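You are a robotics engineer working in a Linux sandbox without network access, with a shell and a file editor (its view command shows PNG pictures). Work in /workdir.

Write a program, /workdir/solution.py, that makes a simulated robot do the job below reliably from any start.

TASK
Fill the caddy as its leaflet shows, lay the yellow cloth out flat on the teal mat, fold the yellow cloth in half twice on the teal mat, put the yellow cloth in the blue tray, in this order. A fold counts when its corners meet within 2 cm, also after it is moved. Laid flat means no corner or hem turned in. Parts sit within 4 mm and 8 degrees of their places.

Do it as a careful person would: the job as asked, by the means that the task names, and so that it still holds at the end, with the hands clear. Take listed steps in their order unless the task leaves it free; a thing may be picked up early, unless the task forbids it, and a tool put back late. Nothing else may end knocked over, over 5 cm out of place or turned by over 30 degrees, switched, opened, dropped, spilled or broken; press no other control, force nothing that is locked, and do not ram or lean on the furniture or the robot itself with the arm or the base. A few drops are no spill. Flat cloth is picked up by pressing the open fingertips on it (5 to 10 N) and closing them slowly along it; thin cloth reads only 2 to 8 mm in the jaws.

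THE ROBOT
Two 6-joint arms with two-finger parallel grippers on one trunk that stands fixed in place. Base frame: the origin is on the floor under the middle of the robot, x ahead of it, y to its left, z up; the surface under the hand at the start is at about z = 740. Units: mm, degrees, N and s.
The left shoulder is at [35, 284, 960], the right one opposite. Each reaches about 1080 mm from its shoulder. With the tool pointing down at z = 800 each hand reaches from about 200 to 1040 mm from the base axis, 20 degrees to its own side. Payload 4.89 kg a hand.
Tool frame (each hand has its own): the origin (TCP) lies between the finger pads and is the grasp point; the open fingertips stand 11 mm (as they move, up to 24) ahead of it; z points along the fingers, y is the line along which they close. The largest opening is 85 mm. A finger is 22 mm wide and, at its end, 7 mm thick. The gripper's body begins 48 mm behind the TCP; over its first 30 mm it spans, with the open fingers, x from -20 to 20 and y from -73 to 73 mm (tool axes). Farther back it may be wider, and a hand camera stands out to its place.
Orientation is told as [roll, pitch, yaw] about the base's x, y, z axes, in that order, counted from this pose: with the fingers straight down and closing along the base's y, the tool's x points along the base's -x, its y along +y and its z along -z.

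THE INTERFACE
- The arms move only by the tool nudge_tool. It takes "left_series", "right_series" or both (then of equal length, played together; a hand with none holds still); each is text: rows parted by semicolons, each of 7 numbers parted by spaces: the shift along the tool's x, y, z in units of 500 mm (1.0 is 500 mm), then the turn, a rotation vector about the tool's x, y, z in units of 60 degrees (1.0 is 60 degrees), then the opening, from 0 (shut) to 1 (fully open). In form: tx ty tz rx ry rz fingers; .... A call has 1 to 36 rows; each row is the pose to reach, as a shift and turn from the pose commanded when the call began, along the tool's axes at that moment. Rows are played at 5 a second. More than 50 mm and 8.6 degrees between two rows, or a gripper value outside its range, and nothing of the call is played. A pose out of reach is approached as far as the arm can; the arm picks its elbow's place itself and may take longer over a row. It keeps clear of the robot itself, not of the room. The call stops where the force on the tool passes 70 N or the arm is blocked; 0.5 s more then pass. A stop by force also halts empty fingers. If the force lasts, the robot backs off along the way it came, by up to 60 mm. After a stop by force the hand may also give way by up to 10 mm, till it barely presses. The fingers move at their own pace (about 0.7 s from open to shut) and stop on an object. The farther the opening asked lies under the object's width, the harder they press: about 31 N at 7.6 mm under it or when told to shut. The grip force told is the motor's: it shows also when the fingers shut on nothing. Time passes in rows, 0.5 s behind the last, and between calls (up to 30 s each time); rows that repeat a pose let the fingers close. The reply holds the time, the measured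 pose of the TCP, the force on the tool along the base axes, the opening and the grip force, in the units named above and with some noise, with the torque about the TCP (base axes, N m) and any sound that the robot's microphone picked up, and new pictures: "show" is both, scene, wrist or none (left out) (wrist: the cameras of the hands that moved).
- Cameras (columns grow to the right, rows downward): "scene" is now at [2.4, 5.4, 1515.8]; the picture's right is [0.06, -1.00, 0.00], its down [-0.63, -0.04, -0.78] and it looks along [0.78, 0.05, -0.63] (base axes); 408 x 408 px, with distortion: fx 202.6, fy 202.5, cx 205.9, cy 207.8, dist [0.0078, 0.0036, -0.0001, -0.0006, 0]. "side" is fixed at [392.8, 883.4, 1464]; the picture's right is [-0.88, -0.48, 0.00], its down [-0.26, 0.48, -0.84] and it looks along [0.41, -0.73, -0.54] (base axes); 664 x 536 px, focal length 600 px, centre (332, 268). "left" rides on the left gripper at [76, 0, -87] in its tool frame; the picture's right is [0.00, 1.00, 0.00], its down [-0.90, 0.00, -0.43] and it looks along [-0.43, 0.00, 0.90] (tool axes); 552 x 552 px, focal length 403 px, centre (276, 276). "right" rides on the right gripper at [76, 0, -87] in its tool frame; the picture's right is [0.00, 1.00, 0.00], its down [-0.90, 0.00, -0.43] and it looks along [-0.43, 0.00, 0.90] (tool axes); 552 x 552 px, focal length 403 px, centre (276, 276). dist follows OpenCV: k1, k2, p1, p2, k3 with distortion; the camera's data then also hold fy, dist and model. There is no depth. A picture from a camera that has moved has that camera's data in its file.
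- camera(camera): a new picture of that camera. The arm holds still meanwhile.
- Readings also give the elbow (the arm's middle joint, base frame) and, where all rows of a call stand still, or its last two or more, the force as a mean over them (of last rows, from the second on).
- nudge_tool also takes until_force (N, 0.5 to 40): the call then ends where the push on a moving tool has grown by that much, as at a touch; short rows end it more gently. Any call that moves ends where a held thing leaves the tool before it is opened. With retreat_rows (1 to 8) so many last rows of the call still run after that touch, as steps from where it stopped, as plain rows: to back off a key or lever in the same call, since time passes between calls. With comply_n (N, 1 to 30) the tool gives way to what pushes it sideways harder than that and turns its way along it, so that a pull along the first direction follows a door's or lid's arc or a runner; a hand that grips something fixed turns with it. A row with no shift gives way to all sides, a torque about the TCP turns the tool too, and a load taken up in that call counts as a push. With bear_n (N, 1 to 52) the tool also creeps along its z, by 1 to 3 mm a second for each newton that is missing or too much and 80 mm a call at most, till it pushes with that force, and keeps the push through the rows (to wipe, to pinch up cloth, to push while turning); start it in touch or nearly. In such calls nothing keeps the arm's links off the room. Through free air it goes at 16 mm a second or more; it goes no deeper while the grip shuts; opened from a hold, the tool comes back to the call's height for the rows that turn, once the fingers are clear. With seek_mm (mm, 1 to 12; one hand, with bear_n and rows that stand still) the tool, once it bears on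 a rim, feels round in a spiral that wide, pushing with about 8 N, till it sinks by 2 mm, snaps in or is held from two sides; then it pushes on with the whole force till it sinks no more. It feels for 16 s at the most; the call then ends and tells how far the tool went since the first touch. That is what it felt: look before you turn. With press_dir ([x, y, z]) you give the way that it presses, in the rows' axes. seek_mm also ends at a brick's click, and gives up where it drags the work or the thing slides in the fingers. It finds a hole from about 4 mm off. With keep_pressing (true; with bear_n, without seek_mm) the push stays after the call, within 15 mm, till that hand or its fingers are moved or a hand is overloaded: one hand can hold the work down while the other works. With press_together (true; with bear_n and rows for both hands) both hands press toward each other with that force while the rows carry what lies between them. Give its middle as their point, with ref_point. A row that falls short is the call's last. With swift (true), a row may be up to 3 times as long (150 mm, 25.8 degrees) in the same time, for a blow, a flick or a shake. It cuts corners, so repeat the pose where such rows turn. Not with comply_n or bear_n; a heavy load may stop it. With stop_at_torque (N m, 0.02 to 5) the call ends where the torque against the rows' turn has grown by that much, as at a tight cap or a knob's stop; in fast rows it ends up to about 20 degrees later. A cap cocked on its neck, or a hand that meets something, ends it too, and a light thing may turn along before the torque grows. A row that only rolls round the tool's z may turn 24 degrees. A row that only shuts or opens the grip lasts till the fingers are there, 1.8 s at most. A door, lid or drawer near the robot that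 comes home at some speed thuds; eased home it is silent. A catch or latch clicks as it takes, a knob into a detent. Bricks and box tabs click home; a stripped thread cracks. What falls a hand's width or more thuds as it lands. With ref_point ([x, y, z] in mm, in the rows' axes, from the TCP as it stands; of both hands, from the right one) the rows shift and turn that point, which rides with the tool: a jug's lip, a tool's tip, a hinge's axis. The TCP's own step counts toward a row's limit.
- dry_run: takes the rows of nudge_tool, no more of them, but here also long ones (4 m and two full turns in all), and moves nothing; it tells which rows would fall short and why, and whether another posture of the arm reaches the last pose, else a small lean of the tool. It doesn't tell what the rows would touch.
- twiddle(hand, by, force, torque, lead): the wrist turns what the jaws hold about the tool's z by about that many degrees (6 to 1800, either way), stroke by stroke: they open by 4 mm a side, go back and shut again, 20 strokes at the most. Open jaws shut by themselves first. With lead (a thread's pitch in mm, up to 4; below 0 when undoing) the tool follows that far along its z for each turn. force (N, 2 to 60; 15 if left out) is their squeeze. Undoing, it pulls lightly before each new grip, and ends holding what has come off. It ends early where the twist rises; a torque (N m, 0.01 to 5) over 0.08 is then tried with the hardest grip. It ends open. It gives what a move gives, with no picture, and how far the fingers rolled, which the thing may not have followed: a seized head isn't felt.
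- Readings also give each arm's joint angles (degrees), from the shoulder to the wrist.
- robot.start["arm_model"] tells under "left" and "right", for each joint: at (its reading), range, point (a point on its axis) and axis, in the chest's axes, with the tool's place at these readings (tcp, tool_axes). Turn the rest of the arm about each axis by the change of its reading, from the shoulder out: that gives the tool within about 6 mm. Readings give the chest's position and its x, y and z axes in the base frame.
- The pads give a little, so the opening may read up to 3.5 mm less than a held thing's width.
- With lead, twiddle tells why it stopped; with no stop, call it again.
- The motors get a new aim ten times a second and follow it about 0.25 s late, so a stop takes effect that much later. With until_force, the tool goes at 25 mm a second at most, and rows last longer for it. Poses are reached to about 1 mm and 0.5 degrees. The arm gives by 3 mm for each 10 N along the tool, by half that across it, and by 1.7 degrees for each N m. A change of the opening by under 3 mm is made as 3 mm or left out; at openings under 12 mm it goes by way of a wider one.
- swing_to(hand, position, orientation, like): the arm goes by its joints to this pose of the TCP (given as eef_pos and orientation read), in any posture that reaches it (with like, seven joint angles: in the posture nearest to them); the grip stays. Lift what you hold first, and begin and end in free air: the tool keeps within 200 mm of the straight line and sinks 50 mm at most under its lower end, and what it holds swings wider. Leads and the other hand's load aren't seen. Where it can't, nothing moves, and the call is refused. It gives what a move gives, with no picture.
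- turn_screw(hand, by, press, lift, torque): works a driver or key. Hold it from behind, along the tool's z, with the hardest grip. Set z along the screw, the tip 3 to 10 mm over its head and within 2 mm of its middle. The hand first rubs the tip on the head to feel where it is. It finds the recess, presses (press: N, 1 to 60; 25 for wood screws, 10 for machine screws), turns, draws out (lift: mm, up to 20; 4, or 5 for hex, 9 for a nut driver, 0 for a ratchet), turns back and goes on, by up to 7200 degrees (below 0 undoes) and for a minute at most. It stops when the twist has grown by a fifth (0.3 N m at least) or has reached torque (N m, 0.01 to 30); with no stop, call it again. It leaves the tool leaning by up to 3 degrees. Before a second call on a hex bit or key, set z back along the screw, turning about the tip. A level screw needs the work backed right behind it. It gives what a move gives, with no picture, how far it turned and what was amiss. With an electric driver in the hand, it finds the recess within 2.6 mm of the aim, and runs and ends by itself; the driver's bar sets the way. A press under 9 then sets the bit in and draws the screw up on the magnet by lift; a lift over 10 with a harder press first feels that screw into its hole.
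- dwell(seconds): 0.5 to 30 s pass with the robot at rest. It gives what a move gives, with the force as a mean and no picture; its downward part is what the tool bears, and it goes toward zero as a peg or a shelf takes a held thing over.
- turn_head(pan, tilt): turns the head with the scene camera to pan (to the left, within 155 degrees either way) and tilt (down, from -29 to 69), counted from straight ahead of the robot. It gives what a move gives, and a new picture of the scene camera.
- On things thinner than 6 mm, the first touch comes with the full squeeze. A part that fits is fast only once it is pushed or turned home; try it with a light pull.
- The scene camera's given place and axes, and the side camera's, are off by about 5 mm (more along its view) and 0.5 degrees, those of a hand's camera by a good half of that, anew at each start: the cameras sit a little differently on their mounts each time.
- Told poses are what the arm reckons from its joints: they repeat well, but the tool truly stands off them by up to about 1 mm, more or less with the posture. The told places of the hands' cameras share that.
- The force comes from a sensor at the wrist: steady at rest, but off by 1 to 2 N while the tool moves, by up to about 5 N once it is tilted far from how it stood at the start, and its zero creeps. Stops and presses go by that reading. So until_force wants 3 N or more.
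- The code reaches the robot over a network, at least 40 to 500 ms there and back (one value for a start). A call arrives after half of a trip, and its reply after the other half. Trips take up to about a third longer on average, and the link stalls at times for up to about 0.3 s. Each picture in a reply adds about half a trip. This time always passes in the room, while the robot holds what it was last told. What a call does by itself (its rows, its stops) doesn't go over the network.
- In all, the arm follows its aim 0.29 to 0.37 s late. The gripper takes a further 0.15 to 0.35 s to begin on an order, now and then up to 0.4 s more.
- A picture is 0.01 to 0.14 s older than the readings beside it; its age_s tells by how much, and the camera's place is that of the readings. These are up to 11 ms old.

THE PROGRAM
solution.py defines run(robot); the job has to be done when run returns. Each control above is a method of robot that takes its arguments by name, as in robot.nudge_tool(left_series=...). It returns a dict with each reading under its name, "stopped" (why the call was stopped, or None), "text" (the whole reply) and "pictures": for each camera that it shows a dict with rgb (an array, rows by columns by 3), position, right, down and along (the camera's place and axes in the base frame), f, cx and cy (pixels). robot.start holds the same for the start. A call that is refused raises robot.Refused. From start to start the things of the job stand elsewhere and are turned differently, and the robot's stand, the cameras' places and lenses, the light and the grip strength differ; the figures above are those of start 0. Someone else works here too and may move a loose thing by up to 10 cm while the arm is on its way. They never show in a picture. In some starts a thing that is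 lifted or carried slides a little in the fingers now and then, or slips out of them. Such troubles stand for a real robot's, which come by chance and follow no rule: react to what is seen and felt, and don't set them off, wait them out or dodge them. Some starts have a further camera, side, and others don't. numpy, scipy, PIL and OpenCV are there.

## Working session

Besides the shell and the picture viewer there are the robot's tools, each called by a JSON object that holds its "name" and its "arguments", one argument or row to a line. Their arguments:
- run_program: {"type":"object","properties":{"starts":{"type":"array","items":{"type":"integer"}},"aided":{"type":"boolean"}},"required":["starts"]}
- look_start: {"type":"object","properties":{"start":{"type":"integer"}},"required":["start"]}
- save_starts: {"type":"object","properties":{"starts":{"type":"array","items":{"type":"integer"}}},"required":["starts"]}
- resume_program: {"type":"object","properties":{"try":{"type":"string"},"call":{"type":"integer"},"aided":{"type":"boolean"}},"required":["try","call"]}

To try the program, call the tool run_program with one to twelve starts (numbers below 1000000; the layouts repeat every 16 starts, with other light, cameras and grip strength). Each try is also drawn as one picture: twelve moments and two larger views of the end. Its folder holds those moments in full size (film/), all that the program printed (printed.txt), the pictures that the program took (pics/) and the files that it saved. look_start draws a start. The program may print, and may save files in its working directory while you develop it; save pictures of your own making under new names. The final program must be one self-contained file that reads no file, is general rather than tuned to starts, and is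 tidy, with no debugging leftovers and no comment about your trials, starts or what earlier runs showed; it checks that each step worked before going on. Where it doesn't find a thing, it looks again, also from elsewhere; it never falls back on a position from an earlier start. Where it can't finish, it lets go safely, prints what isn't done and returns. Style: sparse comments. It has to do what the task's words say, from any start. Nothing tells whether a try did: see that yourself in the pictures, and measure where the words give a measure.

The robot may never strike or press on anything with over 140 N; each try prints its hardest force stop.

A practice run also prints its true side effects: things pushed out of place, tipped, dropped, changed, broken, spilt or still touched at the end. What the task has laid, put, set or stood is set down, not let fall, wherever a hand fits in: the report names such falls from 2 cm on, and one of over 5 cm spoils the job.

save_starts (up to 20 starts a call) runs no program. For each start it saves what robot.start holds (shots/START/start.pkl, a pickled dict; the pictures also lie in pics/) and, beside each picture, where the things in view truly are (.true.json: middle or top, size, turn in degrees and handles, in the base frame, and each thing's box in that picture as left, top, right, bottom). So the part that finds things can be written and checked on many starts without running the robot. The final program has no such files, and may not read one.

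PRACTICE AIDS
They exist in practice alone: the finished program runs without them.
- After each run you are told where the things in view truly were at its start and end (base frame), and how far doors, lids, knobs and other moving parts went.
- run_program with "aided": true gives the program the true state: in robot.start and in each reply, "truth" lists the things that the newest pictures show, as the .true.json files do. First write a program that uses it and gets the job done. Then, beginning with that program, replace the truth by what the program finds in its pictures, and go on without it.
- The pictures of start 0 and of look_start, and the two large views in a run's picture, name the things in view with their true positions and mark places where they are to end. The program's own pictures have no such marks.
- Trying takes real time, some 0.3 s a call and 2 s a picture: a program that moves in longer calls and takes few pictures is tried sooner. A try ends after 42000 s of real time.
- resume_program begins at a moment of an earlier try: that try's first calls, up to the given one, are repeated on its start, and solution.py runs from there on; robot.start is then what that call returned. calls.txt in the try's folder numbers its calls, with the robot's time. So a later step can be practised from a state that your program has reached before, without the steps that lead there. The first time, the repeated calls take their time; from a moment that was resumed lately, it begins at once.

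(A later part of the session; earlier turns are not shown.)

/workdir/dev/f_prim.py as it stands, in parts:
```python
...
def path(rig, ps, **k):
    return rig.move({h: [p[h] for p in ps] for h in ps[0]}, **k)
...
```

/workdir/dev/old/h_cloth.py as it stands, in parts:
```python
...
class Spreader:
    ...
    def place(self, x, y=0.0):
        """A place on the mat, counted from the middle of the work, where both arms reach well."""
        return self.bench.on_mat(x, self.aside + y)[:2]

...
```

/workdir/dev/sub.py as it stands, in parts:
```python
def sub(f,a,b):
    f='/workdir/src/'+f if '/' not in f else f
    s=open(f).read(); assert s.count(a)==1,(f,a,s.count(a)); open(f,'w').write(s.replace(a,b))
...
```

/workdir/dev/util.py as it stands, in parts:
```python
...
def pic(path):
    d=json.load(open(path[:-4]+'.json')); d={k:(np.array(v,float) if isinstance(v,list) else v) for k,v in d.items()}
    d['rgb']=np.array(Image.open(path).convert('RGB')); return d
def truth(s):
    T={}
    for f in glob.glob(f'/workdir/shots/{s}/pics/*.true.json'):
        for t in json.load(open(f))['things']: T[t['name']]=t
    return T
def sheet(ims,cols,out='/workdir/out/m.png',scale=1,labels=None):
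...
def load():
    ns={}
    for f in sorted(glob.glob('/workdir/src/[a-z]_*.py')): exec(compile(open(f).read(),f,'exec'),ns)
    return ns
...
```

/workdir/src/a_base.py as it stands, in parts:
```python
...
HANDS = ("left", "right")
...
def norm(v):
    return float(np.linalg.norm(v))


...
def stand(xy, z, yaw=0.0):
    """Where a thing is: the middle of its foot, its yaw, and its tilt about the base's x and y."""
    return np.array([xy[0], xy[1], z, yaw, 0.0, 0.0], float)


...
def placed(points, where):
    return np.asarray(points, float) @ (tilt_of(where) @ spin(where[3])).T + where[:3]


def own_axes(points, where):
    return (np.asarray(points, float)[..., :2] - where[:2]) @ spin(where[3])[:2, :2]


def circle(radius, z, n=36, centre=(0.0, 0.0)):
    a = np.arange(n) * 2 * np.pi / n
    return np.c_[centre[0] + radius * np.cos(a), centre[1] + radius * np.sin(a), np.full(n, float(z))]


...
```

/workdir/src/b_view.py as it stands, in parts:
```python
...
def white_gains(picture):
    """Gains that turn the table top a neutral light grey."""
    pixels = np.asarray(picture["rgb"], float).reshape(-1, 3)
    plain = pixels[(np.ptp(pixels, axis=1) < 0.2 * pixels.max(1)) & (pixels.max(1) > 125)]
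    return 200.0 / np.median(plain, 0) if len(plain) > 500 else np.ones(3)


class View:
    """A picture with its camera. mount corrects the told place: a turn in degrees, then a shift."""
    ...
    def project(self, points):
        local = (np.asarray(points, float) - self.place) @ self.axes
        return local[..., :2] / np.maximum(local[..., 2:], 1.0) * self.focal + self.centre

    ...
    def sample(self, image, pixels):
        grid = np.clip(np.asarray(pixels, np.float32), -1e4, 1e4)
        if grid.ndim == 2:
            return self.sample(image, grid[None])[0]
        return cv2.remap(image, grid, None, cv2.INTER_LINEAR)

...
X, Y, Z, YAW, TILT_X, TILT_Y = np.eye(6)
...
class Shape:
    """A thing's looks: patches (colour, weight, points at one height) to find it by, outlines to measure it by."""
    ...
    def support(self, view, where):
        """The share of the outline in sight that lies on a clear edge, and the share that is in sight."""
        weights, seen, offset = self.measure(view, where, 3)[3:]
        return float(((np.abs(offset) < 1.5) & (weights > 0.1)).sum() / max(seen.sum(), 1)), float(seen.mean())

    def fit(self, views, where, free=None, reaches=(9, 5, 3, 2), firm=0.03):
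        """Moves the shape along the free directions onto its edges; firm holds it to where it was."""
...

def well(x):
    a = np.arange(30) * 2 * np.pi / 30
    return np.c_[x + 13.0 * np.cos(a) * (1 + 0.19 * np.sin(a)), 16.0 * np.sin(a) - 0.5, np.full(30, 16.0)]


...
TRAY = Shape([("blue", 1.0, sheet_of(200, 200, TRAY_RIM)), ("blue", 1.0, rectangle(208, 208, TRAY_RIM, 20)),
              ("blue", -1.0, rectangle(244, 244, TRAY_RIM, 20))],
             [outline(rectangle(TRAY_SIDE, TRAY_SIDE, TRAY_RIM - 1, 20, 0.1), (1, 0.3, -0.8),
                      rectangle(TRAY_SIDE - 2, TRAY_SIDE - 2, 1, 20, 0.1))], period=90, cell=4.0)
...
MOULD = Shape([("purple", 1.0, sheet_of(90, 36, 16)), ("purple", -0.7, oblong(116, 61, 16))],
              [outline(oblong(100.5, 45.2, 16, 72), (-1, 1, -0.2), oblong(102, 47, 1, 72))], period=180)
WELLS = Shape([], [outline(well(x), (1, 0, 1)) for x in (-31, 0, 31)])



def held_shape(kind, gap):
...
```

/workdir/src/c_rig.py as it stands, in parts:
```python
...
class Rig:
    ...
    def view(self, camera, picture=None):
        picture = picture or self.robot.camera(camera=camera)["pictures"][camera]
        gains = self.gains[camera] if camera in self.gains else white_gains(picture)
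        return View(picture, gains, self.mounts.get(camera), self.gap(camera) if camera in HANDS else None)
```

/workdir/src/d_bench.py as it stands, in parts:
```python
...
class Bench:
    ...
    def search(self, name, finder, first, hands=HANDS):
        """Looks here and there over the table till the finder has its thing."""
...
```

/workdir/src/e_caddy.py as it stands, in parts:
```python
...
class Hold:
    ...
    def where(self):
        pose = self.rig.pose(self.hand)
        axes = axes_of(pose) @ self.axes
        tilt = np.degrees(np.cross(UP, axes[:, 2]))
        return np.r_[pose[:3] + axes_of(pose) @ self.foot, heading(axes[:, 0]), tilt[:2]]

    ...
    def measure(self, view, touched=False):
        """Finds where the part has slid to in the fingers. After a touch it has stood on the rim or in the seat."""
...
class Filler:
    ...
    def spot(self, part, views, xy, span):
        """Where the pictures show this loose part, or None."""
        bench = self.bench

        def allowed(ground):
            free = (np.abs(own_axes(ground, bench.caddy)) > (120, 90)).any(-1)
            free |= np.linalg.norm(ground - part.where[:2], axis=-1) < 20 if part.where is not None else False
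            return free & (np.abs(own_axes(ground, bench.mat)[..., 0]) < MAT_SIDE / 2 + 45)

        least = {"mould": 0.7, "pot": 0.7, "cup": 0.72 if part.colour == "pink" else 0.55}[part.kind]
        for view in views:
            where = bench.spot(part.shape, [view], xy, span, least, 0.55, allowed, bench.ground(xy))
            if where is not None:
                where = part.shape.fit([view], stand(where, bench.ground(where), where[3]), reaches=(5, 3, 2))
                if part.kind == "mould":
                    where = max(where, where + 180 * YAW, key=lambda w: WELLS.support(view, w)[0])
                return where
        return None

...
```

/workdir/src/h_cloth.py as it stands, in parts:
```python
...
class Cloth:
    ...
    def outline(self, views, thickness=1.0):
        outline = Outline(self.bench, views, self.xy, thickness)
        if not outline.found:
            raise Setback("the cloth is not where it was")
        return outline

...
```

```bash
cd /workdir && cat dev/util.py dev/t_m12.py dev/f_x.py dev/sub.py; ls runs | sed 's/_start.*//' | sort | uniq -c | tail -12; ls runs/042_start27/pics | head -30; nproc
```

```text
import json,glob,numpy as np,cv2
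from PIL import Image
def pic(path):
    d=json.load(open(path[:-4]+'.json')); d={k:(np.array(v,float) if isinstance(v,list) else v) for k,v in d.items()}
    d['rgb']=np.array(Image.open(path).convert('RGB')); return d
def truth(s):
    T={}
    for f in glob.glob(f'/workdir/shots/{s}/pics/*.true.json'):
        for t in json.load(open(f))['things']: T[t['name']]=t
    return T
def sheet(ims,cols,out='/workdir/out/m.png',scale=1,labels=None):
    ims=[np.array(Image.open(i).convert('RGB')) if isinstance(i,str) else i for i in ims]
    ims=[np.dstack([i]*3) if i.ndim==2 else i for i in ims]
    ims=[cv2.resize(np.ascontiguousarray(i).astype(np.uint8),None,fx=scale,fy=scale,interpolation=cv2.INTER_AREA if scale<1 else cv2.INTER_CUBIC) for i in ims]
    h=max(i.shape[0] for i in ims);w=max(i.shape[1] for i in ims)
    S=np.zeros((h*((len(ims)-1)//cols+1),w*cols,3),np.uint8)
    for k,i in enumerate(ims):
        if labels: cv2.putText(i,str(labels[k]),(4,16),0,.5,(255,0,0),2)
        S[k//cols*h:k//cols*h+i.shape[0],k%cols*w:k%cols*w+i.shape[1]]=i
    Image.fromarray(S).save(out)
def load():
    ns={}
    for f in sorted(glob.glob('/workdir/src/[a-z]_*.py')): exec(compile(open(f).read(),f,'exec'),ns)
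    return ns
def draw(view,pts,im=None,col=(0,255,0),k=1):
    if im is None: im=cv2.resize(view.rgb.astype(np.uint8),None,fx=k,fy=k,interpolation=cv2.INTER_CUBIC)
    for u,v in view.project(pts):
        if abs(u)<1e4 and abs(v)<1e4: cv2.circle(im,(int(((u+.5)*k-.5)*16),int(((v+.5)*k-.5)*16)),16,col,-1,cv2.LINE_AA,4)
    return im
import sys,json,pickle; sys.path.insert(0,'/workdir/dev')
from util import *
N=load(); globals().update(N); N['note']=lambda *a,**k: print(*a)
np.set_printoptions(precision=1,suppress=True)
R=[json.loads(l) for l in open('/workdir/runs/034_start12/truth.jsonl')]; R={r['n']:r for r in R}
class Rg:
    def __init__(s): s.n=32
    def pose(s,h): r=R[s.n]; o=r['left_orientation']; return pose_of(r['left_eef_pos'],o[2],-o[1],o[0])
    def gap(s,h): return R[s.n]['left_finger_gap']
rig=Rg(); part=Part('mould','purple'); mount=np.array([0.2,-0.1,-0.1,0.8,-0.7,-0.1])
g=white_gains(pic('/workdir/runs/034_start12/pics/000_left.png'))
h=Hold(rig,'left',part,stand((864.1,256.9),742.4,129.8))
rig.n=34; h.measure(View(pic('/workdir/runs/034_start12/pics/046_left.png'),g,mount,46.3)); print(h.where())
rig.n=37; h.take(h.where()-(4.4-6)*Z); print(h.where())
rig.n=38; h.measure(View(pic('/workdir/runs/034_start12/pics/051_left.png'),g,mount,46.1),True); print(h.where())
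def run(robot):
    try:
        bench = resumed(robot, "039_start5"); c = Cloth(bench)
        c.xy = np.array([-15.0, -15.0])
        c.run()
        note("@@end")
    except Late:
        note("LATE")
    except Exception:
        note(_tb.format_exc()); print(_tb.format_exc()[-200:]); note("@@end")
def sub(f,a,b):
    f='/workdir/src/'+f if '/' not in f else f
    s=open(f).read(); assert s.count(a)==1,(f,a,s.count(a)); open(f,'w').write(s.replace(a,b))
def between(f,a,b,new):
    f='/workdir/src/'+f if '/' not in f else f
    s=open(f).read(); assert s.count(a)==1,(f,a,s.count(a)); i=s.index(a); j=s.index(b,i+1) if b else len(s); open(f,'w').write(s[:i]+new+s[j:])
      1 031
      1 032
      1 033
     12 034
     12 035
      1 036
      1 037
      1 038
     12 039
      1 040
     12 041
     12 042
000_left.json
000_left.png
000_right.json
000_right.png
000_scene.json
000_scene.png
000_side.json
000_side.png
004_left.json
004_left.png
006_left.json
006_left.png
009_left.json
009_left.png
011_left.json
011_left.png
015_left.json
015_left.png
019_right.json
019_right.png
022_right.json
022_right.png
026_right.json
026_right.png
029_right.json
029_right.png
031_right.json
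031_right.png
035_left.json
035_left.png
2
```

```bash
cd /workdir && head -c 1500 runs/042_start27/truth.jsonl; echo; grep -n "mould" runs/042_start27/log.txt | head -12; head -2 runs/042_start27/log.txt; ls runs/042_start27/pics/*.png | xargs -n1 basename | tr '\n' ' '; cat runs/042_start27/pics/058_left.json
```

```text
{"n": 1, "name": "nudge_tool", "opts": {}, "stopped": null, "left_eef_pos": [559.2, 38.8, 1066.6], "left_orientation": [0.0, 0.0, 0.0], "left_wrist_force": [0.0, 0.3, -0.1], "left_ft_torque": [-0.02, 0.01, 0.01], "left_finger_gap": 85.0, "left_gripper_force": 0.0, "right_eef_pos": [539.6, -620.4, 1020.0], "right_orientation": [0.1, 0.1, -37.7], "right_wrist_force": [0.0, 0.3, -0.3], "right_ft_torque": [-0.03, 0.0, -0.01], "right_finger_gap": 85.0, "right_gripper_force": 0.1, "say": []}
{"n": 2, "name": "nudge_tool", "opts": {}, "stopped": null, "left_eef_pos": [832.9, 185.3, 988.2], "left_orientation": [-0.2, 0.1, -7.4], "left_wrist_force": [0.1, 0.1, 0.0], "left_mean force": [0.37, 0.28, -0.15], "left_ft_torque": [-0.03, 0.02, -0.01], "left_finger_gap": 85.0, "left_gripper_force": 0.0, "right_eef_pos": [539.8, -620.1, 1020.0], "right_orientation": [0.1, 0.1, -37.6], "right_wrist_force": [0.3, 0.0, 0.0], "right_mean force": [0.08, 0.18, 0.01], "right_ft_torque": [0.0, 0.03, -0.03], "right_finger_gap": 85.0, "right_gripper_force": 0.0, "say": []}
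{"n": 3, "name": "camera", "opts": {"camera": "left"}, "stopped": null, "cam": {"left": [757.4, 195.4, 1075.6]}, "truth": [{"name": "pouring caddy", "centre": [874.0, 144.0, 762.0], "size": [230.0, 170.0, 44.0], "yaw": 143.0, "tilt": 0, "foot_top_z": [740.0, 784.0]}, {"name": "three-well mould", "centre": [943.0, -182.0, 750.0], "size": [102.0, 47.0, 16.0], "yaw": -42.0, "tilt": 0, "foot_top_z": [742.0, 758.0]}, {"name": "pink silicon
2:[27 61s 54r] bring purple mould right False 9 318 0 [944.1 -181.9 742.1 317.5] | 
9:[40 89s 89r] bring purple mould left True 0 180 323 [690.3 -209.6 742.1 0 ] | 
11:[44 99s 99r] bring purple mould left True 0 360 323 [691.2 -208.9 742.1 179.8] | 
13:[47 106s 105r] bring purple mould left True 0 180 323 [690.3 -209.2 742.1 -0.3] | 
15:[50 114s 112r] bring purple mould left True 0 360 323 [691.2 -208.9 742.1 179.7] | 
17:[53 121s 118r] bring purple mould left True 0 180 323 [690.3 -209.1 742.1 -0.2] | 
19:[56 128s 124r] bring purple mould left True 0 360 323 [691.4 -208.9 742.1 179.8] | 
30:<run_path>.Trouble: the purple mould is not in its place
[24 55s 49r] {'left': [0.1, -0.4, 0.1, -1.4, 1.5, -0.5], 'right': [0.2, -0.1, -0.4, -1.3, 1.5, -1.4]} [820.3 -199.6 740.1 -0 0 0 ] [874 144.2 740.1 143 0 0 ] [730 -534.5 740.1 0 0 0 ] -240.5 | 
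[27 61s 54r] bring purple mould right False 9 318 0 [944.1 -181.9 742.1 317.5] | 
000_left.png 000_right.png 000_scene.png 000_side.png 004_left.png 006_left.png 009_left.png 011_left.png 015_left.png 019_right.png 022_right.png 026_right.png 029_right.png 031_right.png 035_left.png 039_right.png 047_right.png 058_left.png 062_left.png 066_left.png 070_left.png 074_left.png 078_left.png {"position": [767.0, -209.2, 917.2], "right": [-0.0002, -1.0, 0.0009], "down": [-0.9024, 0.0006, 0.4308], "along": [-0.4308, -0.0008, -0.9024], "f": 402.6, "cx": 276.0, "cy": 276.0, "age_s": 0.037}
```

```bash
cd /workdir && cat > dev/t_mould.py <<'E'
import sys,json,pickle,re,os; sys.path.insert(0,'/workdir/dev')
from util import *
N=load(); globals().update(N); N['note']=lambda *a,**k: None
np.set_printoptions(precision=1,suppress=True)
def cases(runs):
    for d in sorted(sum([glob.glob(f'/workdir/runs/{r}_start*') for r in runs],[])):
        try: first=open(d+'/log.txt').readline()
        except Exception: continue
        m=re.search(r"\{'left'.*?\}",first)
        if not m: continue
        mounts={k:np.array(v) for k,v in eval(m.group(0)).items()}
        R=[json.loads(l) for l in open(d+'/truth.jsonl')]
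        P={}
        for f in sorted(glob.glob(d+'/pics/*_left.json')+glob.glob(d+'/pics/*_right.json'))[:60]:
            P[tuple(json.load(open(f))['position'])]=f[:-5]+'.png'
        G={h:white_gains(pic(d+f'/pics/000_{h}.png')) for h in HANDS}
        for r in R[:140]:
            for h,p in r.get('cam',{}).items():
                t=next((t for t in r.get('truth',[]) if t['name']=='three-well mould'),None)
                if h in HANDS and t and tuple(p) in P and t['foot_top_z'][0]<753.5 and t['tilt']<1:
                    yield d,P[tuple(p)],h,G[h],mounts[h],r[h+'_finger_gap'],stand(t['centre'],t['foot_top_z'][0],t['yaw'])
if __name__=='__main__':
    out=[]
    for d,f,h,g,m,gap,w in cases(['034','035','039','041','042']):
        v=View(pic(f),g,m,gap)
        s,seen=MOULD.support(v,w)
        if seen<0.45: continue
        w=MOULD.fit([v],w,reaches=(7,4,2))
        s,seen=MOULD.support(v,w)
        if s<0.55: continue
        out.append((f,g,m,gap,w,norm(v.place-w[:3]),seen,WELLS.support(v,w)[0],WELLS.support(v,w+180*YAW)[0]))
    pickle.dump(out,open('/workdir/out/mould.pkl','wb'))
    a=np.array([o[5:] for o in out]); print(len(a), 'wrong',(a[:,2]<=a[:,3]).sum())
    for lo,hi in ((0,200),(200,280),(280,360),(360,900)):
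        b=a[(a[:,0]>=lo)&(a[:,0]<hi)]; print(lo,len(b),(b[:,2]<=b[:,3]).sum(),np.percentile(100*(b[:,2]-b[:,3]),[0,5,25,50]))
E
time python3 dev/t_mould.py
```

```text
Traceback (most recent call last):
  File "/workdir/dev/t_mould.py", line 24, in <module>
    for d,f,h,g,m,gap,w in cases(['034','035','039','041','042']):
                           ~~~~~^^^^^^^^^^^^^^^^^^^^^^^^^^^^^^^^^
  File "/workdir/dev/t_mould.py", line 21, in cases
    yield d,P[tuple(p)],h,G[h],mounts[h],r[h+'_finger_gap'],stand(t['centre'],t['foot_top_z'][0],t['yaw'])
                                         ~^^^^^^^^^^^^^^^^^
KeyError: 'left_finger_gap'

real	0m2.103s
user	0m0.998s
sys	0m0.241s
```

```bash
cd /workdir && python3 - <<'E'
s=open('dev/t_mould.py').read()
s=s.replace("""        for r in R[:140]:
""","""        last={}
        for r in R[:140]:
            last.update(r)
""").replace("r[h+'_finger_gap']","last[h+'_finger_gap']")
open('dev/t_mould.py','w').write(s)
E
time python3 dev/t_mould.py
```

```text
799 wrong 117
0 264 6 [-12.2  11.8  32.5  42.2]
200 159 46 [-26.2 -19.6  -5.   18.6]
280 196 58 [-28.6 -21.7  -4.7  23. ]
360 173 2 [-4.1  9.1 18.4 23.3]
real	1m8.319s
user	0m47.562s
sys	0m2.068s
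```

```bash
cd /workdir && cat > dev/t_mould2.py <<'E'
from t_mould import *
C=pickle.load(open('/workdir/out/mould.pkl','rb'))
g=np.stack(np.meshgrid(np.arange(-56,56,.4),np.arange(28,-28,-.4)),-1); g=np.dstack([g,np.full(g.shape[:2],16.)])
rng=np.random.default_rng(0)
bad=[c for c in C if c[7]<=c[8]]; good=[c for c in C if c[7]>c[8]]
ims=[];lab=[]
for c in [bad[i] for i in rng.choice(len(bad),16,False)]+[good[i] for i in rng.choice(len(good),8,False)]:
    v=View(pic(c[0]),c[1],c[2],c[3]); im=v.sample(v.rgb,v.project(placed(g,c[4]))).clip(0,255).astype(np.uint8)
    e=own_axes(v.place,c[4]); 
    for x in (-31,0,31):
        for p in well(x): cv2.circle(im,(int((p[0]+56)/.4),int((28-p[1])/.4)),0,(0,255,0))
    ims.append(im); lab.append(f"{e[0]:.0f},{e[1]:.0f},{v.place[2]-740:.0f} {c[7]:.2f}/{c[8]:.2f}")
sheet(ims,4,labels=lab)
E
cd dev && python3 t_mould2.py
```

```text
(no output)
```

View /workdir/out/m.png

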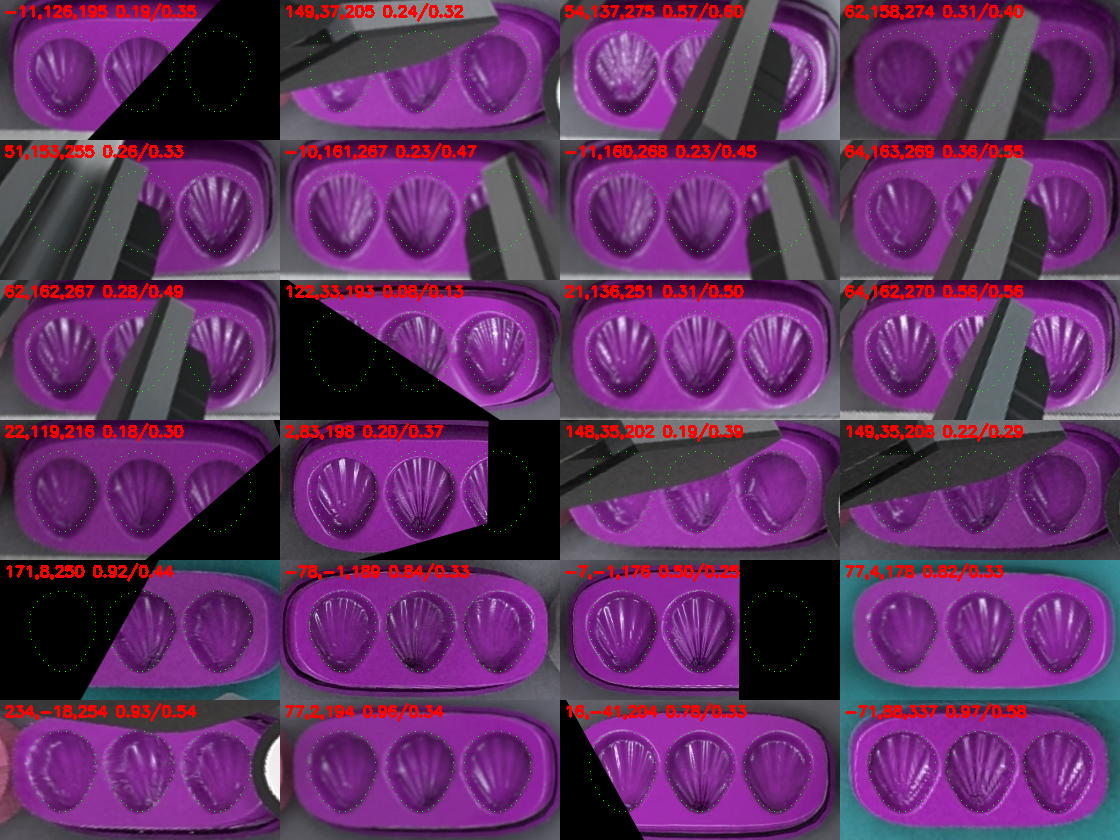

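```bash
cd /workdir && cat > dev/t_mould3.py <<'E'
from t_mould import *
C=pickle.load(open('/workdir/out/mould.pkl','rb'))
res=[]
for c in C:
    v=View(pic(c[0]),c[1],c[2],c[3]); r=[]
    for w in (c[4],c[4]+180*YAW):
        f=WELLS.fit([v],w,[X,Y,YAW],(5,3,2),firm=0.3)
        wt,seen,off=WELLS.measure(v,f,3)[3:]
        px=norm(np.diff(v.project(placed([(0,-1,16),(0,1,16)],f)),axis=0))/2
        ok=(wt>0.1)
        r+=[WELLS.support(v,f)[0], float((ok*np.exp(-(off/ (0.6*px))**2)).sum()/max(seen.sum(),1)), float((ok*np.exp(-(off/ 0.8)**2)).sum()/max(seen.sum(),1)), float((wt*np.exp(-(off/ (0.6*px))**2)).sum()/max(seen.sum(),1)),norm(f[:2]-w[:2])]
    res.append([c[5],c[4][2]>750,WELLS.support(v,c[4])[1],c[7]-c[8]]+r)
a=np.array(res,float); pickle.dump(a,open('/workdir/out/mould3.pkl','wb'))
for seated in (0,1):
  for lo,hi in ((0,200),(200,280),(280,360),(360,900)):
    b=a[(a[:,0]>=lo)&(a[:,0]<hi)&(a[:,1]==seated)&(a[:,2]>0.5)]
    if len(b): print(seated,lo,len(b),'old',(b[:,3]<=0).sum(),[((b[:,4+k]<=b[:,9+k]).sum().item(),np.percentile(100*(b[:,4+k]-b[:,9+k]),[0,5,50]).round().tolist()) for k in range(4)])
E
cd dev && time python3 t_mould3.py
```

```text
0 0 71 old 3 [(3, [-6.0, 9.0, 47.0]), (0, [3.0, 12.0, 37.0]), (0, [6.0, 12.0, 30.0]), (0, [6.0, 11.0, 32.0])]
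0 200 21 old 0 [(0, [36.0, 41.0, 48.0]), (0, [30.0, 35.0, 40.0]), (0, [29.0, 31.0, 37.0]), (0, [30.0, 31.0, 37.0])]
0 280 35 old 0 [(0, [30.0, 32.0, 37.0]), (0, [19.0, 28.0, 44.0]), (0, [19.0, 28.0, 43.0]), (0, [17.0, 28.0, 40.0])]
0 360 164 old 0 [(1, [0.0, 5.0, 23.0]), (0, [27.0, 33.0, 43.0]), (0, [28.0, 34.0, 42.0]), (0, [23.0, 28.0, 38.0])]
1 0 193 old 3 [(0, [15.0, 24.0, 45.0]), (0, [18.0, 24.0, 37.0]), (0, [12.0, 16.0, 29.0]), (0, [15.0, 19.0, 29.0])]
1 200 131 old 41 [(0, [19.0, 24.0, 40.0]), (0, [11.0, 23.0, 37.0]), (1, [-0.0, 21.0, 37.0]), (0, [8.0, 20.0, 31.0])]
1 280 127 old 35 [(0, [8.0, 21.0, 34.0]), (0, [5.0, 19.0, 37.0]), (0, [6.0, 19.0, 37.0]), (0, [6.0, 18.0, 32.0])]
1 360 7 old 2 [(1, [0.0, 4.0, 19.0]), (0, [2.0, 8.0, 26.0]), (0, [2.0, 7.0, 27.0]), (0, [3.0, 7.0, 20.0])]
real	0m29.504s
user	0m27.408s
sys	0m0.631s
```

```bash
cd /workdir && cat > dev/t_mould2.py <<'E'
from t_mould import *
C=pickle.load(open('/workdir/out/mould.pkl','rb')); a=pickle.load(open('/workdir/out/mould3.pkl','rb'))
g=np.stack(np.meshgrid(np.arange(-56,56,.3),np.arange(28,-28,-.3)),-1); g=np.dstack([g,np.full(g.shape[:2],16.)])
idx=[i for i in np.argsort(a[:,7]-a[:,12]) if a[i,1]==0 and a[i,2]>0.5][:9]
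ims=[];lab=[]
for i in idx:
    c=C[i]; print(c[0][-32:],a[i].round(2).tolist())
    v=View(pic(c[0]),c[1],c[2],c[3]); im=v.sample(v.rgb,v.project(placed(g,c[4]))).clip(0,255).astype(np.uint8)
    e=own_axes(v.place,c[4]); 
    for x in (-31,0,31):
        for p in well(x): cv2.circle(im,(int((p[0]+56)/.3),int((28-p[1])/.3)),0,(0,255,0))
    ims.append(im); lab.append(f"{e[0]:.0f},{e[1]:.0f},{v.place[2]-740:.0f} {c[7]:.2f}/{c[8]:.2f}")
sheet(ims,3,labels=lab)
E
cd dev && python3 t_mould2.py
```

```text
ns/042_start27/pics/066_left.png [191.94, 0.0, 1.0, -0.08, 0.51, 0.48, 0.37, 0.41, 1.42, 0.57, 0.45, 0.31, 0.36, 0.78]
ns/042_start27/pics/074_left.png [192.37, 0.0, 1.0, -0.08, 0.53, 0.5, 0.41, 0.42, 1.39, 0.59, 0.47, 0.32, 0.36, 0.74]
ns/042_start27/pics/058_left.png [191.51, 0.0, 1.0, -0.12, 0.52, 0.48, 0.38, 0.42, 1.28, 0.54, 0.43, 0.28, 0.34, 0.66]
ns/041_start11/pics/058_left.png [198.46, 0.0, 1.0, 0.11, 0.51, 0.43, 0.35, 0.37, 0.86, 0.43, 0.32, 0.2, 0.26, 0.45]
ns/034_start11/pics/057_left.png [198.22, 0.0, 1.0, 0.01, 0.51, 0.46, 0.38, 0.39, 1.16, 0.41, 0.32, 0.22, 0.27, 0.2]
ns/035_start11/pics/058_left.png [197.77, 0.0, 1.0, 0.04, 0.56, 0.48, 0.39, 0.39, 0.91, 0.43, 0.34, 0.23, 0.27, 0.62]
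uns/039_start6/pics/038_left.png [193.84, 0.0, 1.0, 0.17, 0.78, 0.63, 0.45, 0.57, 0.7, 0.63, 0.51, 0.37, 0.44, 1.18]
ns/039_start11/pics/058_left.png [196.09, 0.0, 1.0, 0.03, 0.58, 0.51, 0.4, 0.41, 1.0, 0.41, 0.34, 0.23, 0.27, 0.35]
s/042_start21/pics/029_right.png [315.8, 0.0, 1.0, 0.27, 0.91, 0.46, 0.46, 0.38, 0.5, 0.56, 0.28, 0.28, 0.22, 0.52]
```

View /workdir/out/m.png

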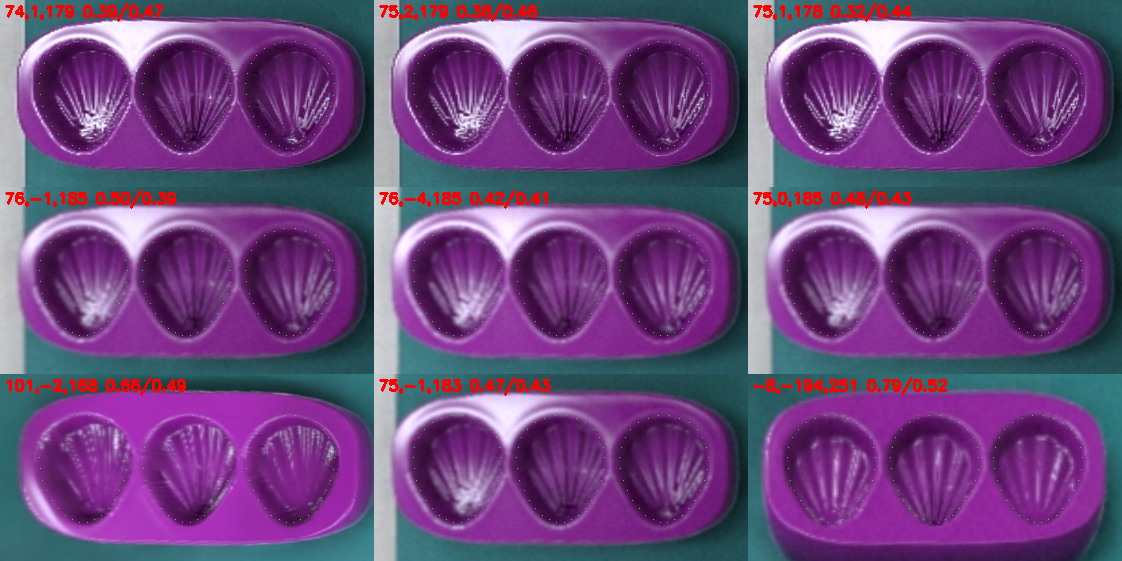

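```bash
cd /workdir && cat > dev/t_mould3.py <<'E'
from t_mould import *
C=pickle.load(open('/workdir/out/mould.pkl','rb'))
res=[]
def wells(k): return Shape([], [outline((well(0)*[k,k,1])+[x,0,0], (1, 0, 1)) for x in (-31, 0, 31)])
WS=[wells(k) for k in (1,1.05,1.1)]
for c in C:
    v=View(pic(c[0]),c[1],c[2],c[3]); r=[]
    for w in (c[4],c[4]+180*YAW):
      for W in WS:
        f=W.fit([v],w,[X,Y,YAW],(5,3,2),firm=0.3)
        wt,seen,off=W.measure(v,f,3)[3:]
        mm=off*norm(v.place-f[:3])/v.focal[0]
        r+=[float((wt*np.exp(-(mm/0.6)**2)).sum()/max(seen.sum(),1))]
    res.append([c[5],c[4][2]>750,WELLS.support(v,c[4])[1],c[7]-c[8]]+r)
a=np.array(res,float)
for seated in (0,1):
  for lo,hi in ((0,200),(200,280),(280,360),(360,900)):
    b=a[(a[:,0]>=lo)&(a[:,0]<hi)&(a[:,1]==seated)&(a[:,2]>0.5)]
    M=[b[:,4+k]-b[:,7+k] for k in range(3)]+[b[:,4:7].max(1)-b[:,7:10].max(1), b[:,4:7].mean(1)-b[:,7:10].mean(1)]
    if len(b): print(seated,lo,len(b),[np.percentile(100*m,[0,5,50]).round().astype(int).tolist() for m in M])
E
cd dev && time python3 t_mould3.py
```

```text
0 0 71 [[6, 12, 31], [8, 12, 25], [2, 3, 8], [13, 18, 32], [9, 13, 22]]
0 200 21 [[30, 30, 35], [24, 26, 31], [7, 8, 11], [30, 30, 35], [23, 23, 26]]
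0 280 35 [[16, 26, 39], [14, 17, 26], [5, 5, 13], [27, 31, 38], [18, 19, 27]]
0 360 164 [[23, 27, 37], [1, 9, 25], [-6, 1, 9], [22, 26, 36], [12, 14, 24]]
1 0 193 [[14, 18, 28], [6, 13, 25], [0, 4, 9], [15, 20, 29], [12, 14, 21]]
1 200 131 [[8, 20, 30], [5, 8, 21], [-3, 1, 8], [8, 20, 30], [6, 12, 20]]
1 280 127 [[6, 19, 32], [5, 7, 22], [-2, 0, 11], [18, 21, 32], [10, 12, 22]]
1 360 7 [[3, 7, 20], [2, 2, 4], [1, 1, 6], [16, 16, 22], [7, 7, 11]]
real	0m55.381s
user	0m53.834s
sys	0m0.323s
```

```bash
cd /workdir && grep -c LOST runs/0{34,35,39,41,42}_start*/log.txt | grep -v ':0'; grep -B3 -A3 LOST runs/0{39,41,42}_start*/log.txt | cut -c6-170 | head -70; ls -d runs/* | wc -l
```

```text
runs/034_start11/log.txt:1
runs/034_start6/log.txt:1
runs/035_start2/log.txt:2
runs/035_start3/log.txt:1
runs/042_start18/log.txt:1
runs/042_start22/log.txt:1
042_start18/log.txt-[81 160s 174r] seen [0.7 -3.2 0 0 ] | 
042_start18/log.txt-[84 166s 179r] gripped 49.2 3.8 None | 
042_start18/log.txt-[85 168s 181r] lifted 48.0 0.4 stopped in row 4 (left hand): the held thing left the tool; the commanded pose is now the measured one | 
042_start18/log.txt:[85 168s 181r] LOST [729.1 198.5 766.8 -9.9 -0 -0 ] | 
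042_start18/log.txt-[87 170s 183r] bring pink cup left True 0 350 342 [729.7 197.7 741.8 0 ] | 
042_start18/log.txt-[89 172s 185r] seen [0.3 -0.7 0 0 ] | 
042_start18/log.txt-[92 179s 190r] gripped 49.2 2.8 None | 

042_start22/log.txt-[36 91s 79r] gripped 46.5 15.6 None | 
042_start22/log.txt-[37 92s 82r] lifted 46.5 15.5 None | 
042_start22/log.txt-[38 97s 90r] stopped stopped in row 18 (left hand): the held thing left the tool; the commanded pose is now the measured one | 
042_start22/log.txt:[38 97s 90r] LOST [859.5 607.2 785.8 -96.3 -0.3 0.3] | 
042_start22/log.txt-[66 153s 141r] Traceback (most recent call last):
042_start22/log.txt- File "solution.py", line 1873, in run
042_start22/log.txt- filler.run(bench.survey())
112
```

```bash
cd /workdir && PYTHONPATH=dev python3 - <<'E'
from sub import *
sub('b_view.py','''def well(x):
    a = np.arange(30) * 2 * np.pi / 30
    return np.c_[x + 13.0 * np.cos(a) * (1 + 0.19 * np.sin(a)), 16.0 * np.sin(a) - 0.5, np.full(30, 16.0)]
''','''def well(x, size=1.0):
    a = np.arange(30) * 2 * np.pi / 30
    return np.c_[x + size * 13 * np.cos(a) * (1 + 0.19 * np.sin(a)), size * (16 * np.sin(a) - 0.5), np.full(30, 16.0)]
''')
sub('b_view.py','''WELLS = Shape([], [outline(well(x), (1, 0, 1)) for x in (-31, 0, 31)])


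''','''WELLS = [Shape([], [outline(well(x, size), (1, 0, 1)) for x in (-31, 0, 31)]) for size in (1.0, 1.05, 1.1)]


def wells_match(view, where):
    """How well the mould's shell-shaped wells fit the picture if it lies this way round."""
    scores = []
    for shape in WELLS:
        weights, seen, offset = shape.measure(view, shape.fit([view], where, [X, Y, YAW], (5, 3, 2), firm=0.3), 3)[3:]
        astray = offset * norm(view.place - where[:3]) / view.focal[0]
        scores.append((weights * np.exp(-(astray / 0.6) ** 2)).sum() / max(seen.sum(), 1))
    return max(scores)

''')
sub('e_caddy.py','key=lambda w: WELLS.support(view, w)[0])','key=lambda w: wells_match(view, w))')
E
grep -n "SETBACK\|FOLD2\|TRAY\|@hem\|slid\|clamped\|pressed\|swept\|@see\|@tray" runs/042_start29/log.txt | awk -F'[][ ]' '$2>=520 && $2<=600' | cut -c1-260 | head -40; sed -n 1,30p dev/sstat.py
```

```text
226:[520 1232s 3325r] @@clamped [2.1, 2.1] | T -263,60,8 -259,59,7 29,57,4 28,55,3 o=0.51 d=4,288,2,291,292,287
227:[523 1236s 3331r] swept (-8, 45, 55) [(2.1, [-235, 46, 47]), (2.1, [-235, -71, 49])] | 
228:[524 1240s 3346r] @@swept (123.5, 311.0, 8) [(2.1, [-290, 43, 321]), (2.1, [-291, -73, 321])] | T -293,57,331 -292,56,326 -292,49,33 -294,50,35 o=0.05 d=5,293,3,296,298,291
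229:[526 1249s 3371r] @@swept (-113.5, 134.5, -8) [(2.1, [-53, 44, 144]), (2.1, [-53, -73, 143])] | T -53,57,155 -53,56,149 -180,49,8 -177,49,8 o=0.26 d=6,190,3,193,194,188
232:[530 1256s 3392r] @@swept (-30, 48, 42) [(2.1, [-134, 38, 56]), (2.1, [-130, -78, 56])] | T -143,52,63 -140,51,61 -180,49,8 -177,49,8 o=0.26 d=4,66,3,65,66,65
233:[532 1259s 3408r] @@swept (0, 12.0, 50) [(2.1, [-164, 37, 20]), (2.1, [-160, -81, 20])] | T -175,51,26 -171,50,24 -180,50,8 -177,49,9 o=0.26 d=5,18,3,17,19,16
235:[540 1271s 3430r] @see 0.23 True [142.4 144 ] [140 142 142 143] [(83, 3, (1.0)), (91, 1, (1.0)), (87, 1, (1.0)), (87, 1, (1.0))] | T -183,51,5 -174,51,6 -181,50,3 -178,49,4 o=0.26 d=9,8,3,5,3,5
236:[540 1271s 3430r] @FOLD2 | T -183,51,5 -174,51,6 -181,50,3 -178,49,4 o=0.26 d=9,8,3,5,3,5
237:[545 1289s 3443r] pressed [(3.0, [1.1, -0.5, 6.2])] | 
238:[547 1297s 3476r] @@slid [0 0] 180 None [([-103 , -20.2, -5.3], [0.1, -0.6, 6.6])] | T -26,-92,5 -35,-92,6 -28,-92,3 -30,-91,4 o=0.27 d=9,8,2,4,3,5
239:[551 1303s 3485r] @hem [-63.6] [[-175, 54], [-175, -92]] | T -26,-93,5 -35,-92,6 -28,-92,3 -30,-91,4 o=0.27 d=9,8,2,5,3,5
240:[554 1313s 3500r] pressed [(3.0, [-1.5, -0.5, 6.1])] | 
241:[555 1316s 3523r] @@slid [-88.3 -0.1] -0.14 None [([-222.1, -18.3, -7.4], [1.8, -0.7, 5.6])] | T -102,-81,7 -122,-88,6 -100,-77,5 -103,-77,5 o=0.26 d=21,25,3,5,5,22
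242:[559 1324s 3539r] @hem [17] [[-269, 46], [-248, -95]] | T -102,-81,6 -121,-88,6 -100,-77,5 -103,-77,5 o=0.26 d=20,24,3,4,5,21
245:[565 1338s 3562r] @@clamped [2.1] | T -103,-80,6 -131,-90,5 -101,-78,4 -104,-77,5 o=0.27 d=30,32,3,3,3,30
246:[567 1340s 3574r] swept (-8, 45, 55) [(2.1, [-235, -22, 43])] | 
247:[568 1344s 3590r] swept (-90, 198.5, 10) [(2.1, [-153, -20, 200])] | 
248:[569 1348s 3616r] @@swept (-150, 208.5, 10) [(2.1, [1, -335, 213])] | T 11,-399,57 8,-416,95 -5,-392,60 1,-391,56 o=0.08 d=42,44,7,13,18,47
249:[571 1348s 3621r] @tray [-5.8 -0.2 0 -0.1 0 0 ] (0.90, 0.4) | T 6,-399,56 9,-416,95 -9,-392,60 -4,-390,56 o=0.07 d=43,46,7,13,17,49
250:[572 1353s 3644r] @@swept (-215, 130.5, 10) [(2.1, [67, -335, 135])] | T 79,-401,1 68,-413,16 63,-395,1 70,-392,1 o=0.08 d=22,24,8,13,17,26
251:[574 1360s 3676r] @@swept (0, 12, 40) [(2.1, [-149, -335, 17])] | T -1,-403,6 -36,-417,7 -7,-400,5 -2,-395,5 o=0.27 d=38,34,7,8,7,41
253:[581 1375s 3694r] @TRAY [158.7 156.3] | T -1,-403,6 -35,-418,7 -7,-400,5 -2,-395,5 o=0.28 d=37,33,7,8,7,40
254:[581 1375s 3695r] @@SETBACK the layers have shifted | T -1,-403,6 -35,-418,7 -7,-400,5 -2,-395,5 o=0.28 d=37,33,7,8,7,40
261:[597 1421s 3813r] swept (70, 410, 0) [(2.1, [-128, -312, 413])] | 
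262:[598 1425s 3832r] @@swept (0, 410, 0) [(2.1, [-295, -30, 413])] | T -330,27,276 -267,-64,324 -326,-71,157 -253,24,136 o=0.13 d=121,177,122,160,154,208
263:[600 1430s 3846r] swept (-100, 120, 0) [(2.1, [-196, -30, 123])] | 
import sys,re,glob,numpy as np
def T(l): 
    m=re.search(r'\| T (\S+) (\S+) (\S+) (\S+) o=',l); return np.array([[int(v) for v in g.split(',')] for g in m.groups()])
D=lambda t:int(np.linalg.norm(t[:,None]-t,axis=2).max())
for run in sys.argv[1].split(','):
  for d in sorted(glob.glob(f'/workdir/runs/{run}_start*'),key=lambda d:int(d.split('start')[1])):
    s=open(d+'/log.txt').read()
    if '@FOLD2' not in s: continue
    L=[l for l in s[s.rindex('@FOLD2'):].split('\n') if '| T' in l]; out=[]
    for a,b in zip(L,L[1:]):
        if '@slid' in b and ' 180 ' not in b:
            out.append('slide '+re.search(r'slid (\[.*?\] \S+)',b)[1]+' -> '+str((T(b)-T(a))[:,0])+' F'+re.search(r', (\[[^\]]*\])\)\] \|',b)[1])
    tags=[('f2',L[0])]+[(t,l) for l in L for t in('180','clamped','-150, 2','TRAY') if t in l.split('|')[0]]
    print(d[-11:].replace('_start',':').strip('s/'),' '.join(f'{D(T(l))}' for t,l in tags),*out)
```

```bash
cd /workdir && cat > dev/sstat.py <<'E'
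import sys,re,glob,numpy as np
def T(l): 
    m=re.search(r'\| T (\S+) (\S+) (\S+) (\S+) o=',l); return np.array([[int(v) for v in g.split(',')] for g in m.groups()])
D=lambda t:int(np.linalg.norm(t[:,None]-t,axis=2).max())
for run in sys.argv[1].split(','):
  for d in sorted(glob.glob(f'/workdir/runs/{run}_start*'),key=lambda d:int(d.split('start')[1])):
    s=open(d+'/log.txt').read()
    for part in s.split('@FOLD2')[1:]:
        L=[]
        for l in part.split('\n'):
            if '| T' in l: L.append(l)
            if '@TRAY' in l or 'SETBACK' in l: break
        out=[f'{D(T(L[0]))}']
        for a,b in zip(L,L[1:]):
            if '@slid' in b:
                out.append(f'R {D(T(b))}' if re.search(r'slid \[0 0\]',b) else 'S'+re.search(r'slid \[(\S+)',b)[1]+str((T(b)-T(a))[:,0]).replace(' -',' ')+f' {D(T(b))}')
            if '@hem' in b: out.append('o'+re.search(r'hem \[(.*?)\]',b)[1])
            if 'clamped' in b: out.append('g'+re.search(r'clamped \[(.*?)\]',b)[1]+f' {D(T(b))}')
            if '@TRAY' in b: out.append(f'END {D(T(b))}')
        print(d[-11:].replace('_start',':').strip('s/'),' '.join(out))
E
python3 dev/sstat.py 039,041,042
```

```text
039:2 13 R 13 o-58.7 S-84.1[-81 80 81 82] 11 o31.5 g3.1 9 END 23
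039:5 21 R 22 o-55.7 S-81.3[-76 76 76 77] 23 o26.6 g2.8 22 END 22
039:7 14 R 14 o-61.5 S-88.3[-84 85 84 85] 13 o29.4 g2.9 14 END 16
039:10 32 R 31 o-54.3 S-79.6[-81 81 82 82] 30 o27.7 g9.4 30 END 184
039:11 10 R 10 o-58.4 S-82[-82 83 83 83] 9 o30 g3.3 9 END 21
039:13 14 R 14 o-55.3 S-78.8[-76 76 76 77] 14 o29.9 g3.1 13 END 24
041:0 7 R 6 o-70.2 S-95.1[-95 95 95 95] 6 o29 g3.1 5 END 10
041:1 6 R 6 o-84.4 S-110.1[ 98 114  93  96] 27 o19.3 g2.9 31 END 43
041:3 7 R 7 o-65.1 S-90.6[-80 76 78 78] 6 o24 g2.4 7 END 7
041:4 5 R 6 o-65.9 S-90.9[-86 86 85 89] 6 o26 g2.7 7 END 8
041:6 19 R 20 o-73.9 S-94.8[-97 97 96 96] 19 o25.5 g2.7 19 END 15
041:8 11 R 12 o-73.3 S-97.5[-95 95 94 94] 11 o30 g2.9 10 END 8
041:9 12 R 12 o-63.8 S-86.4[-85 84 84 85] 11 o29.1 g3.3 5 END 15
041:10 10 R 9 o-66.7 S-93[-88 82 82 84] 7 o28 g3.1 6 END 7
041:12 14 R 14 o-73 S-95[-91 92 91 91] 14 o29.3 g3.1 13 END 15
041:14 6 R 6 o-69.1 S-93.5[-80 89 80 80] 11 o26.3 g3.3 11 END 11
041:15 24 R 23 o-64.4 S-82.8[-82 81 81 81] 24 o23.7 g2.8 24 END 21
042:17 8 R 7 o-69 S-94.5[-82 82 81 82] 8 o24.6 g2.8 7 END 7
042:17 8 R 8 o-69 S-93.7[-87 88 87 90] 10 o24
042:18 10 R 10 o-77.5 S-103.9[ 98  97  97 101] 11 o27.4 g3.2 11 END 8
042:18 8 R 8 o-69 S-92.6[-89 89 89 91] 9 o23.7 g2.8 9 END 6
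042:19 12 R 12 o-59.5 S-86.8[-82 79 80 81] 15 o28 g3.3 15 END 4
042:19 17 R 17 o-60.2 S-82.8[-81 81 82 82] 18 o20.1 g2.0 14 END 54
042:21 5 R 4 o-62.8 S-86.9[-81 78 78 79] 8 o24 g3.3 7 END 5
042:21 6 R 5 o-66.3 S-88.8[-81 80 81 81] 5 o28.3 g3.3 7 END 8
042:23 6 R 6 o-71.1 S-97.4[-88 87 88 88] 6 o26.8 g2.8 6 END 7
042:23 7 R 6 o-68.4 S-93.2[-89 87 88 88] 6 o29 g2.8 6 END 7
042:26 7 R 7 o-66.4 S-90.3[-82 79 79 83] 9 o23.9 g2.5 9 END 8
042:28 8 R 8 o-73.2 S-97.2[-92 94 93 95] 9 o26.4 g2.7 9 END 7
042:28 18 R 18 o-70.6 S-97.6[-99 97 97 97] 17 o29.3 g3.2 18 END 17
042:29 9 R 9 o-63.6 S-88.3[-76 87 72 73] 24 o17 g2.1 32 END 40
042:30 9 R 8 o-62 S-88.3[-86 86 83 90] 10 o29.7 g2.7 10 END 8
042:31 12 R 12 o-64.4 S-90[-86 85 84 86] 13 o24 g3.2 14 END 10
042:31 7 R 7 o-69.4 S-94.9[-88 87 87 89] 8 o24.3 g3.2 9 END 12
```

```bash
cd /workdir && sed -n 538,556p runs/042_start29/calls.txt | cut -c1-200; cat dev/lg.sh
```

```text
538 1270.9 s nudge_tool
539 1271.4 s camera
540 1272.1 s camera
541 1277.4 s nudge_tool
542 1283.1 s nudge_tool
543 1285.3 s nudge_tool
544 1287.0 s nudge_tool
545 1289.4 s nudge_tool
546 1295.4 s nudge_tool
547 1297.3 s nudge_tool
548 1297.8 s camera
549 1299.9 s nudge_tool
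550 1303.0 s nudge_tool
551 1303.5 s camera
552 1308.8 s nudge_tool
553 1310.6 s nudge_tool
554 1312.9 s nudge_tool
555 1316.2 s nudge_tool
556 1316.7 s camera
#!/bin/bash
# lg.sh RUN "STARTS" PATTERN [width]
for s in $2; do echo "== $s"; grep -E "^\[[0-9]+ [0-9]+s [0-9]+r\] @*($3)" /workdir/runs/$1_start$s/log.txt | sed -E 's/stopped in row.*got/STOP/; s/ [0-9]+s [0-9]+r\]/]/; s/\(([01]\.[0-9]+)\)/\1/g; s/@//g' | cut -c1-${4:-220}; done
```

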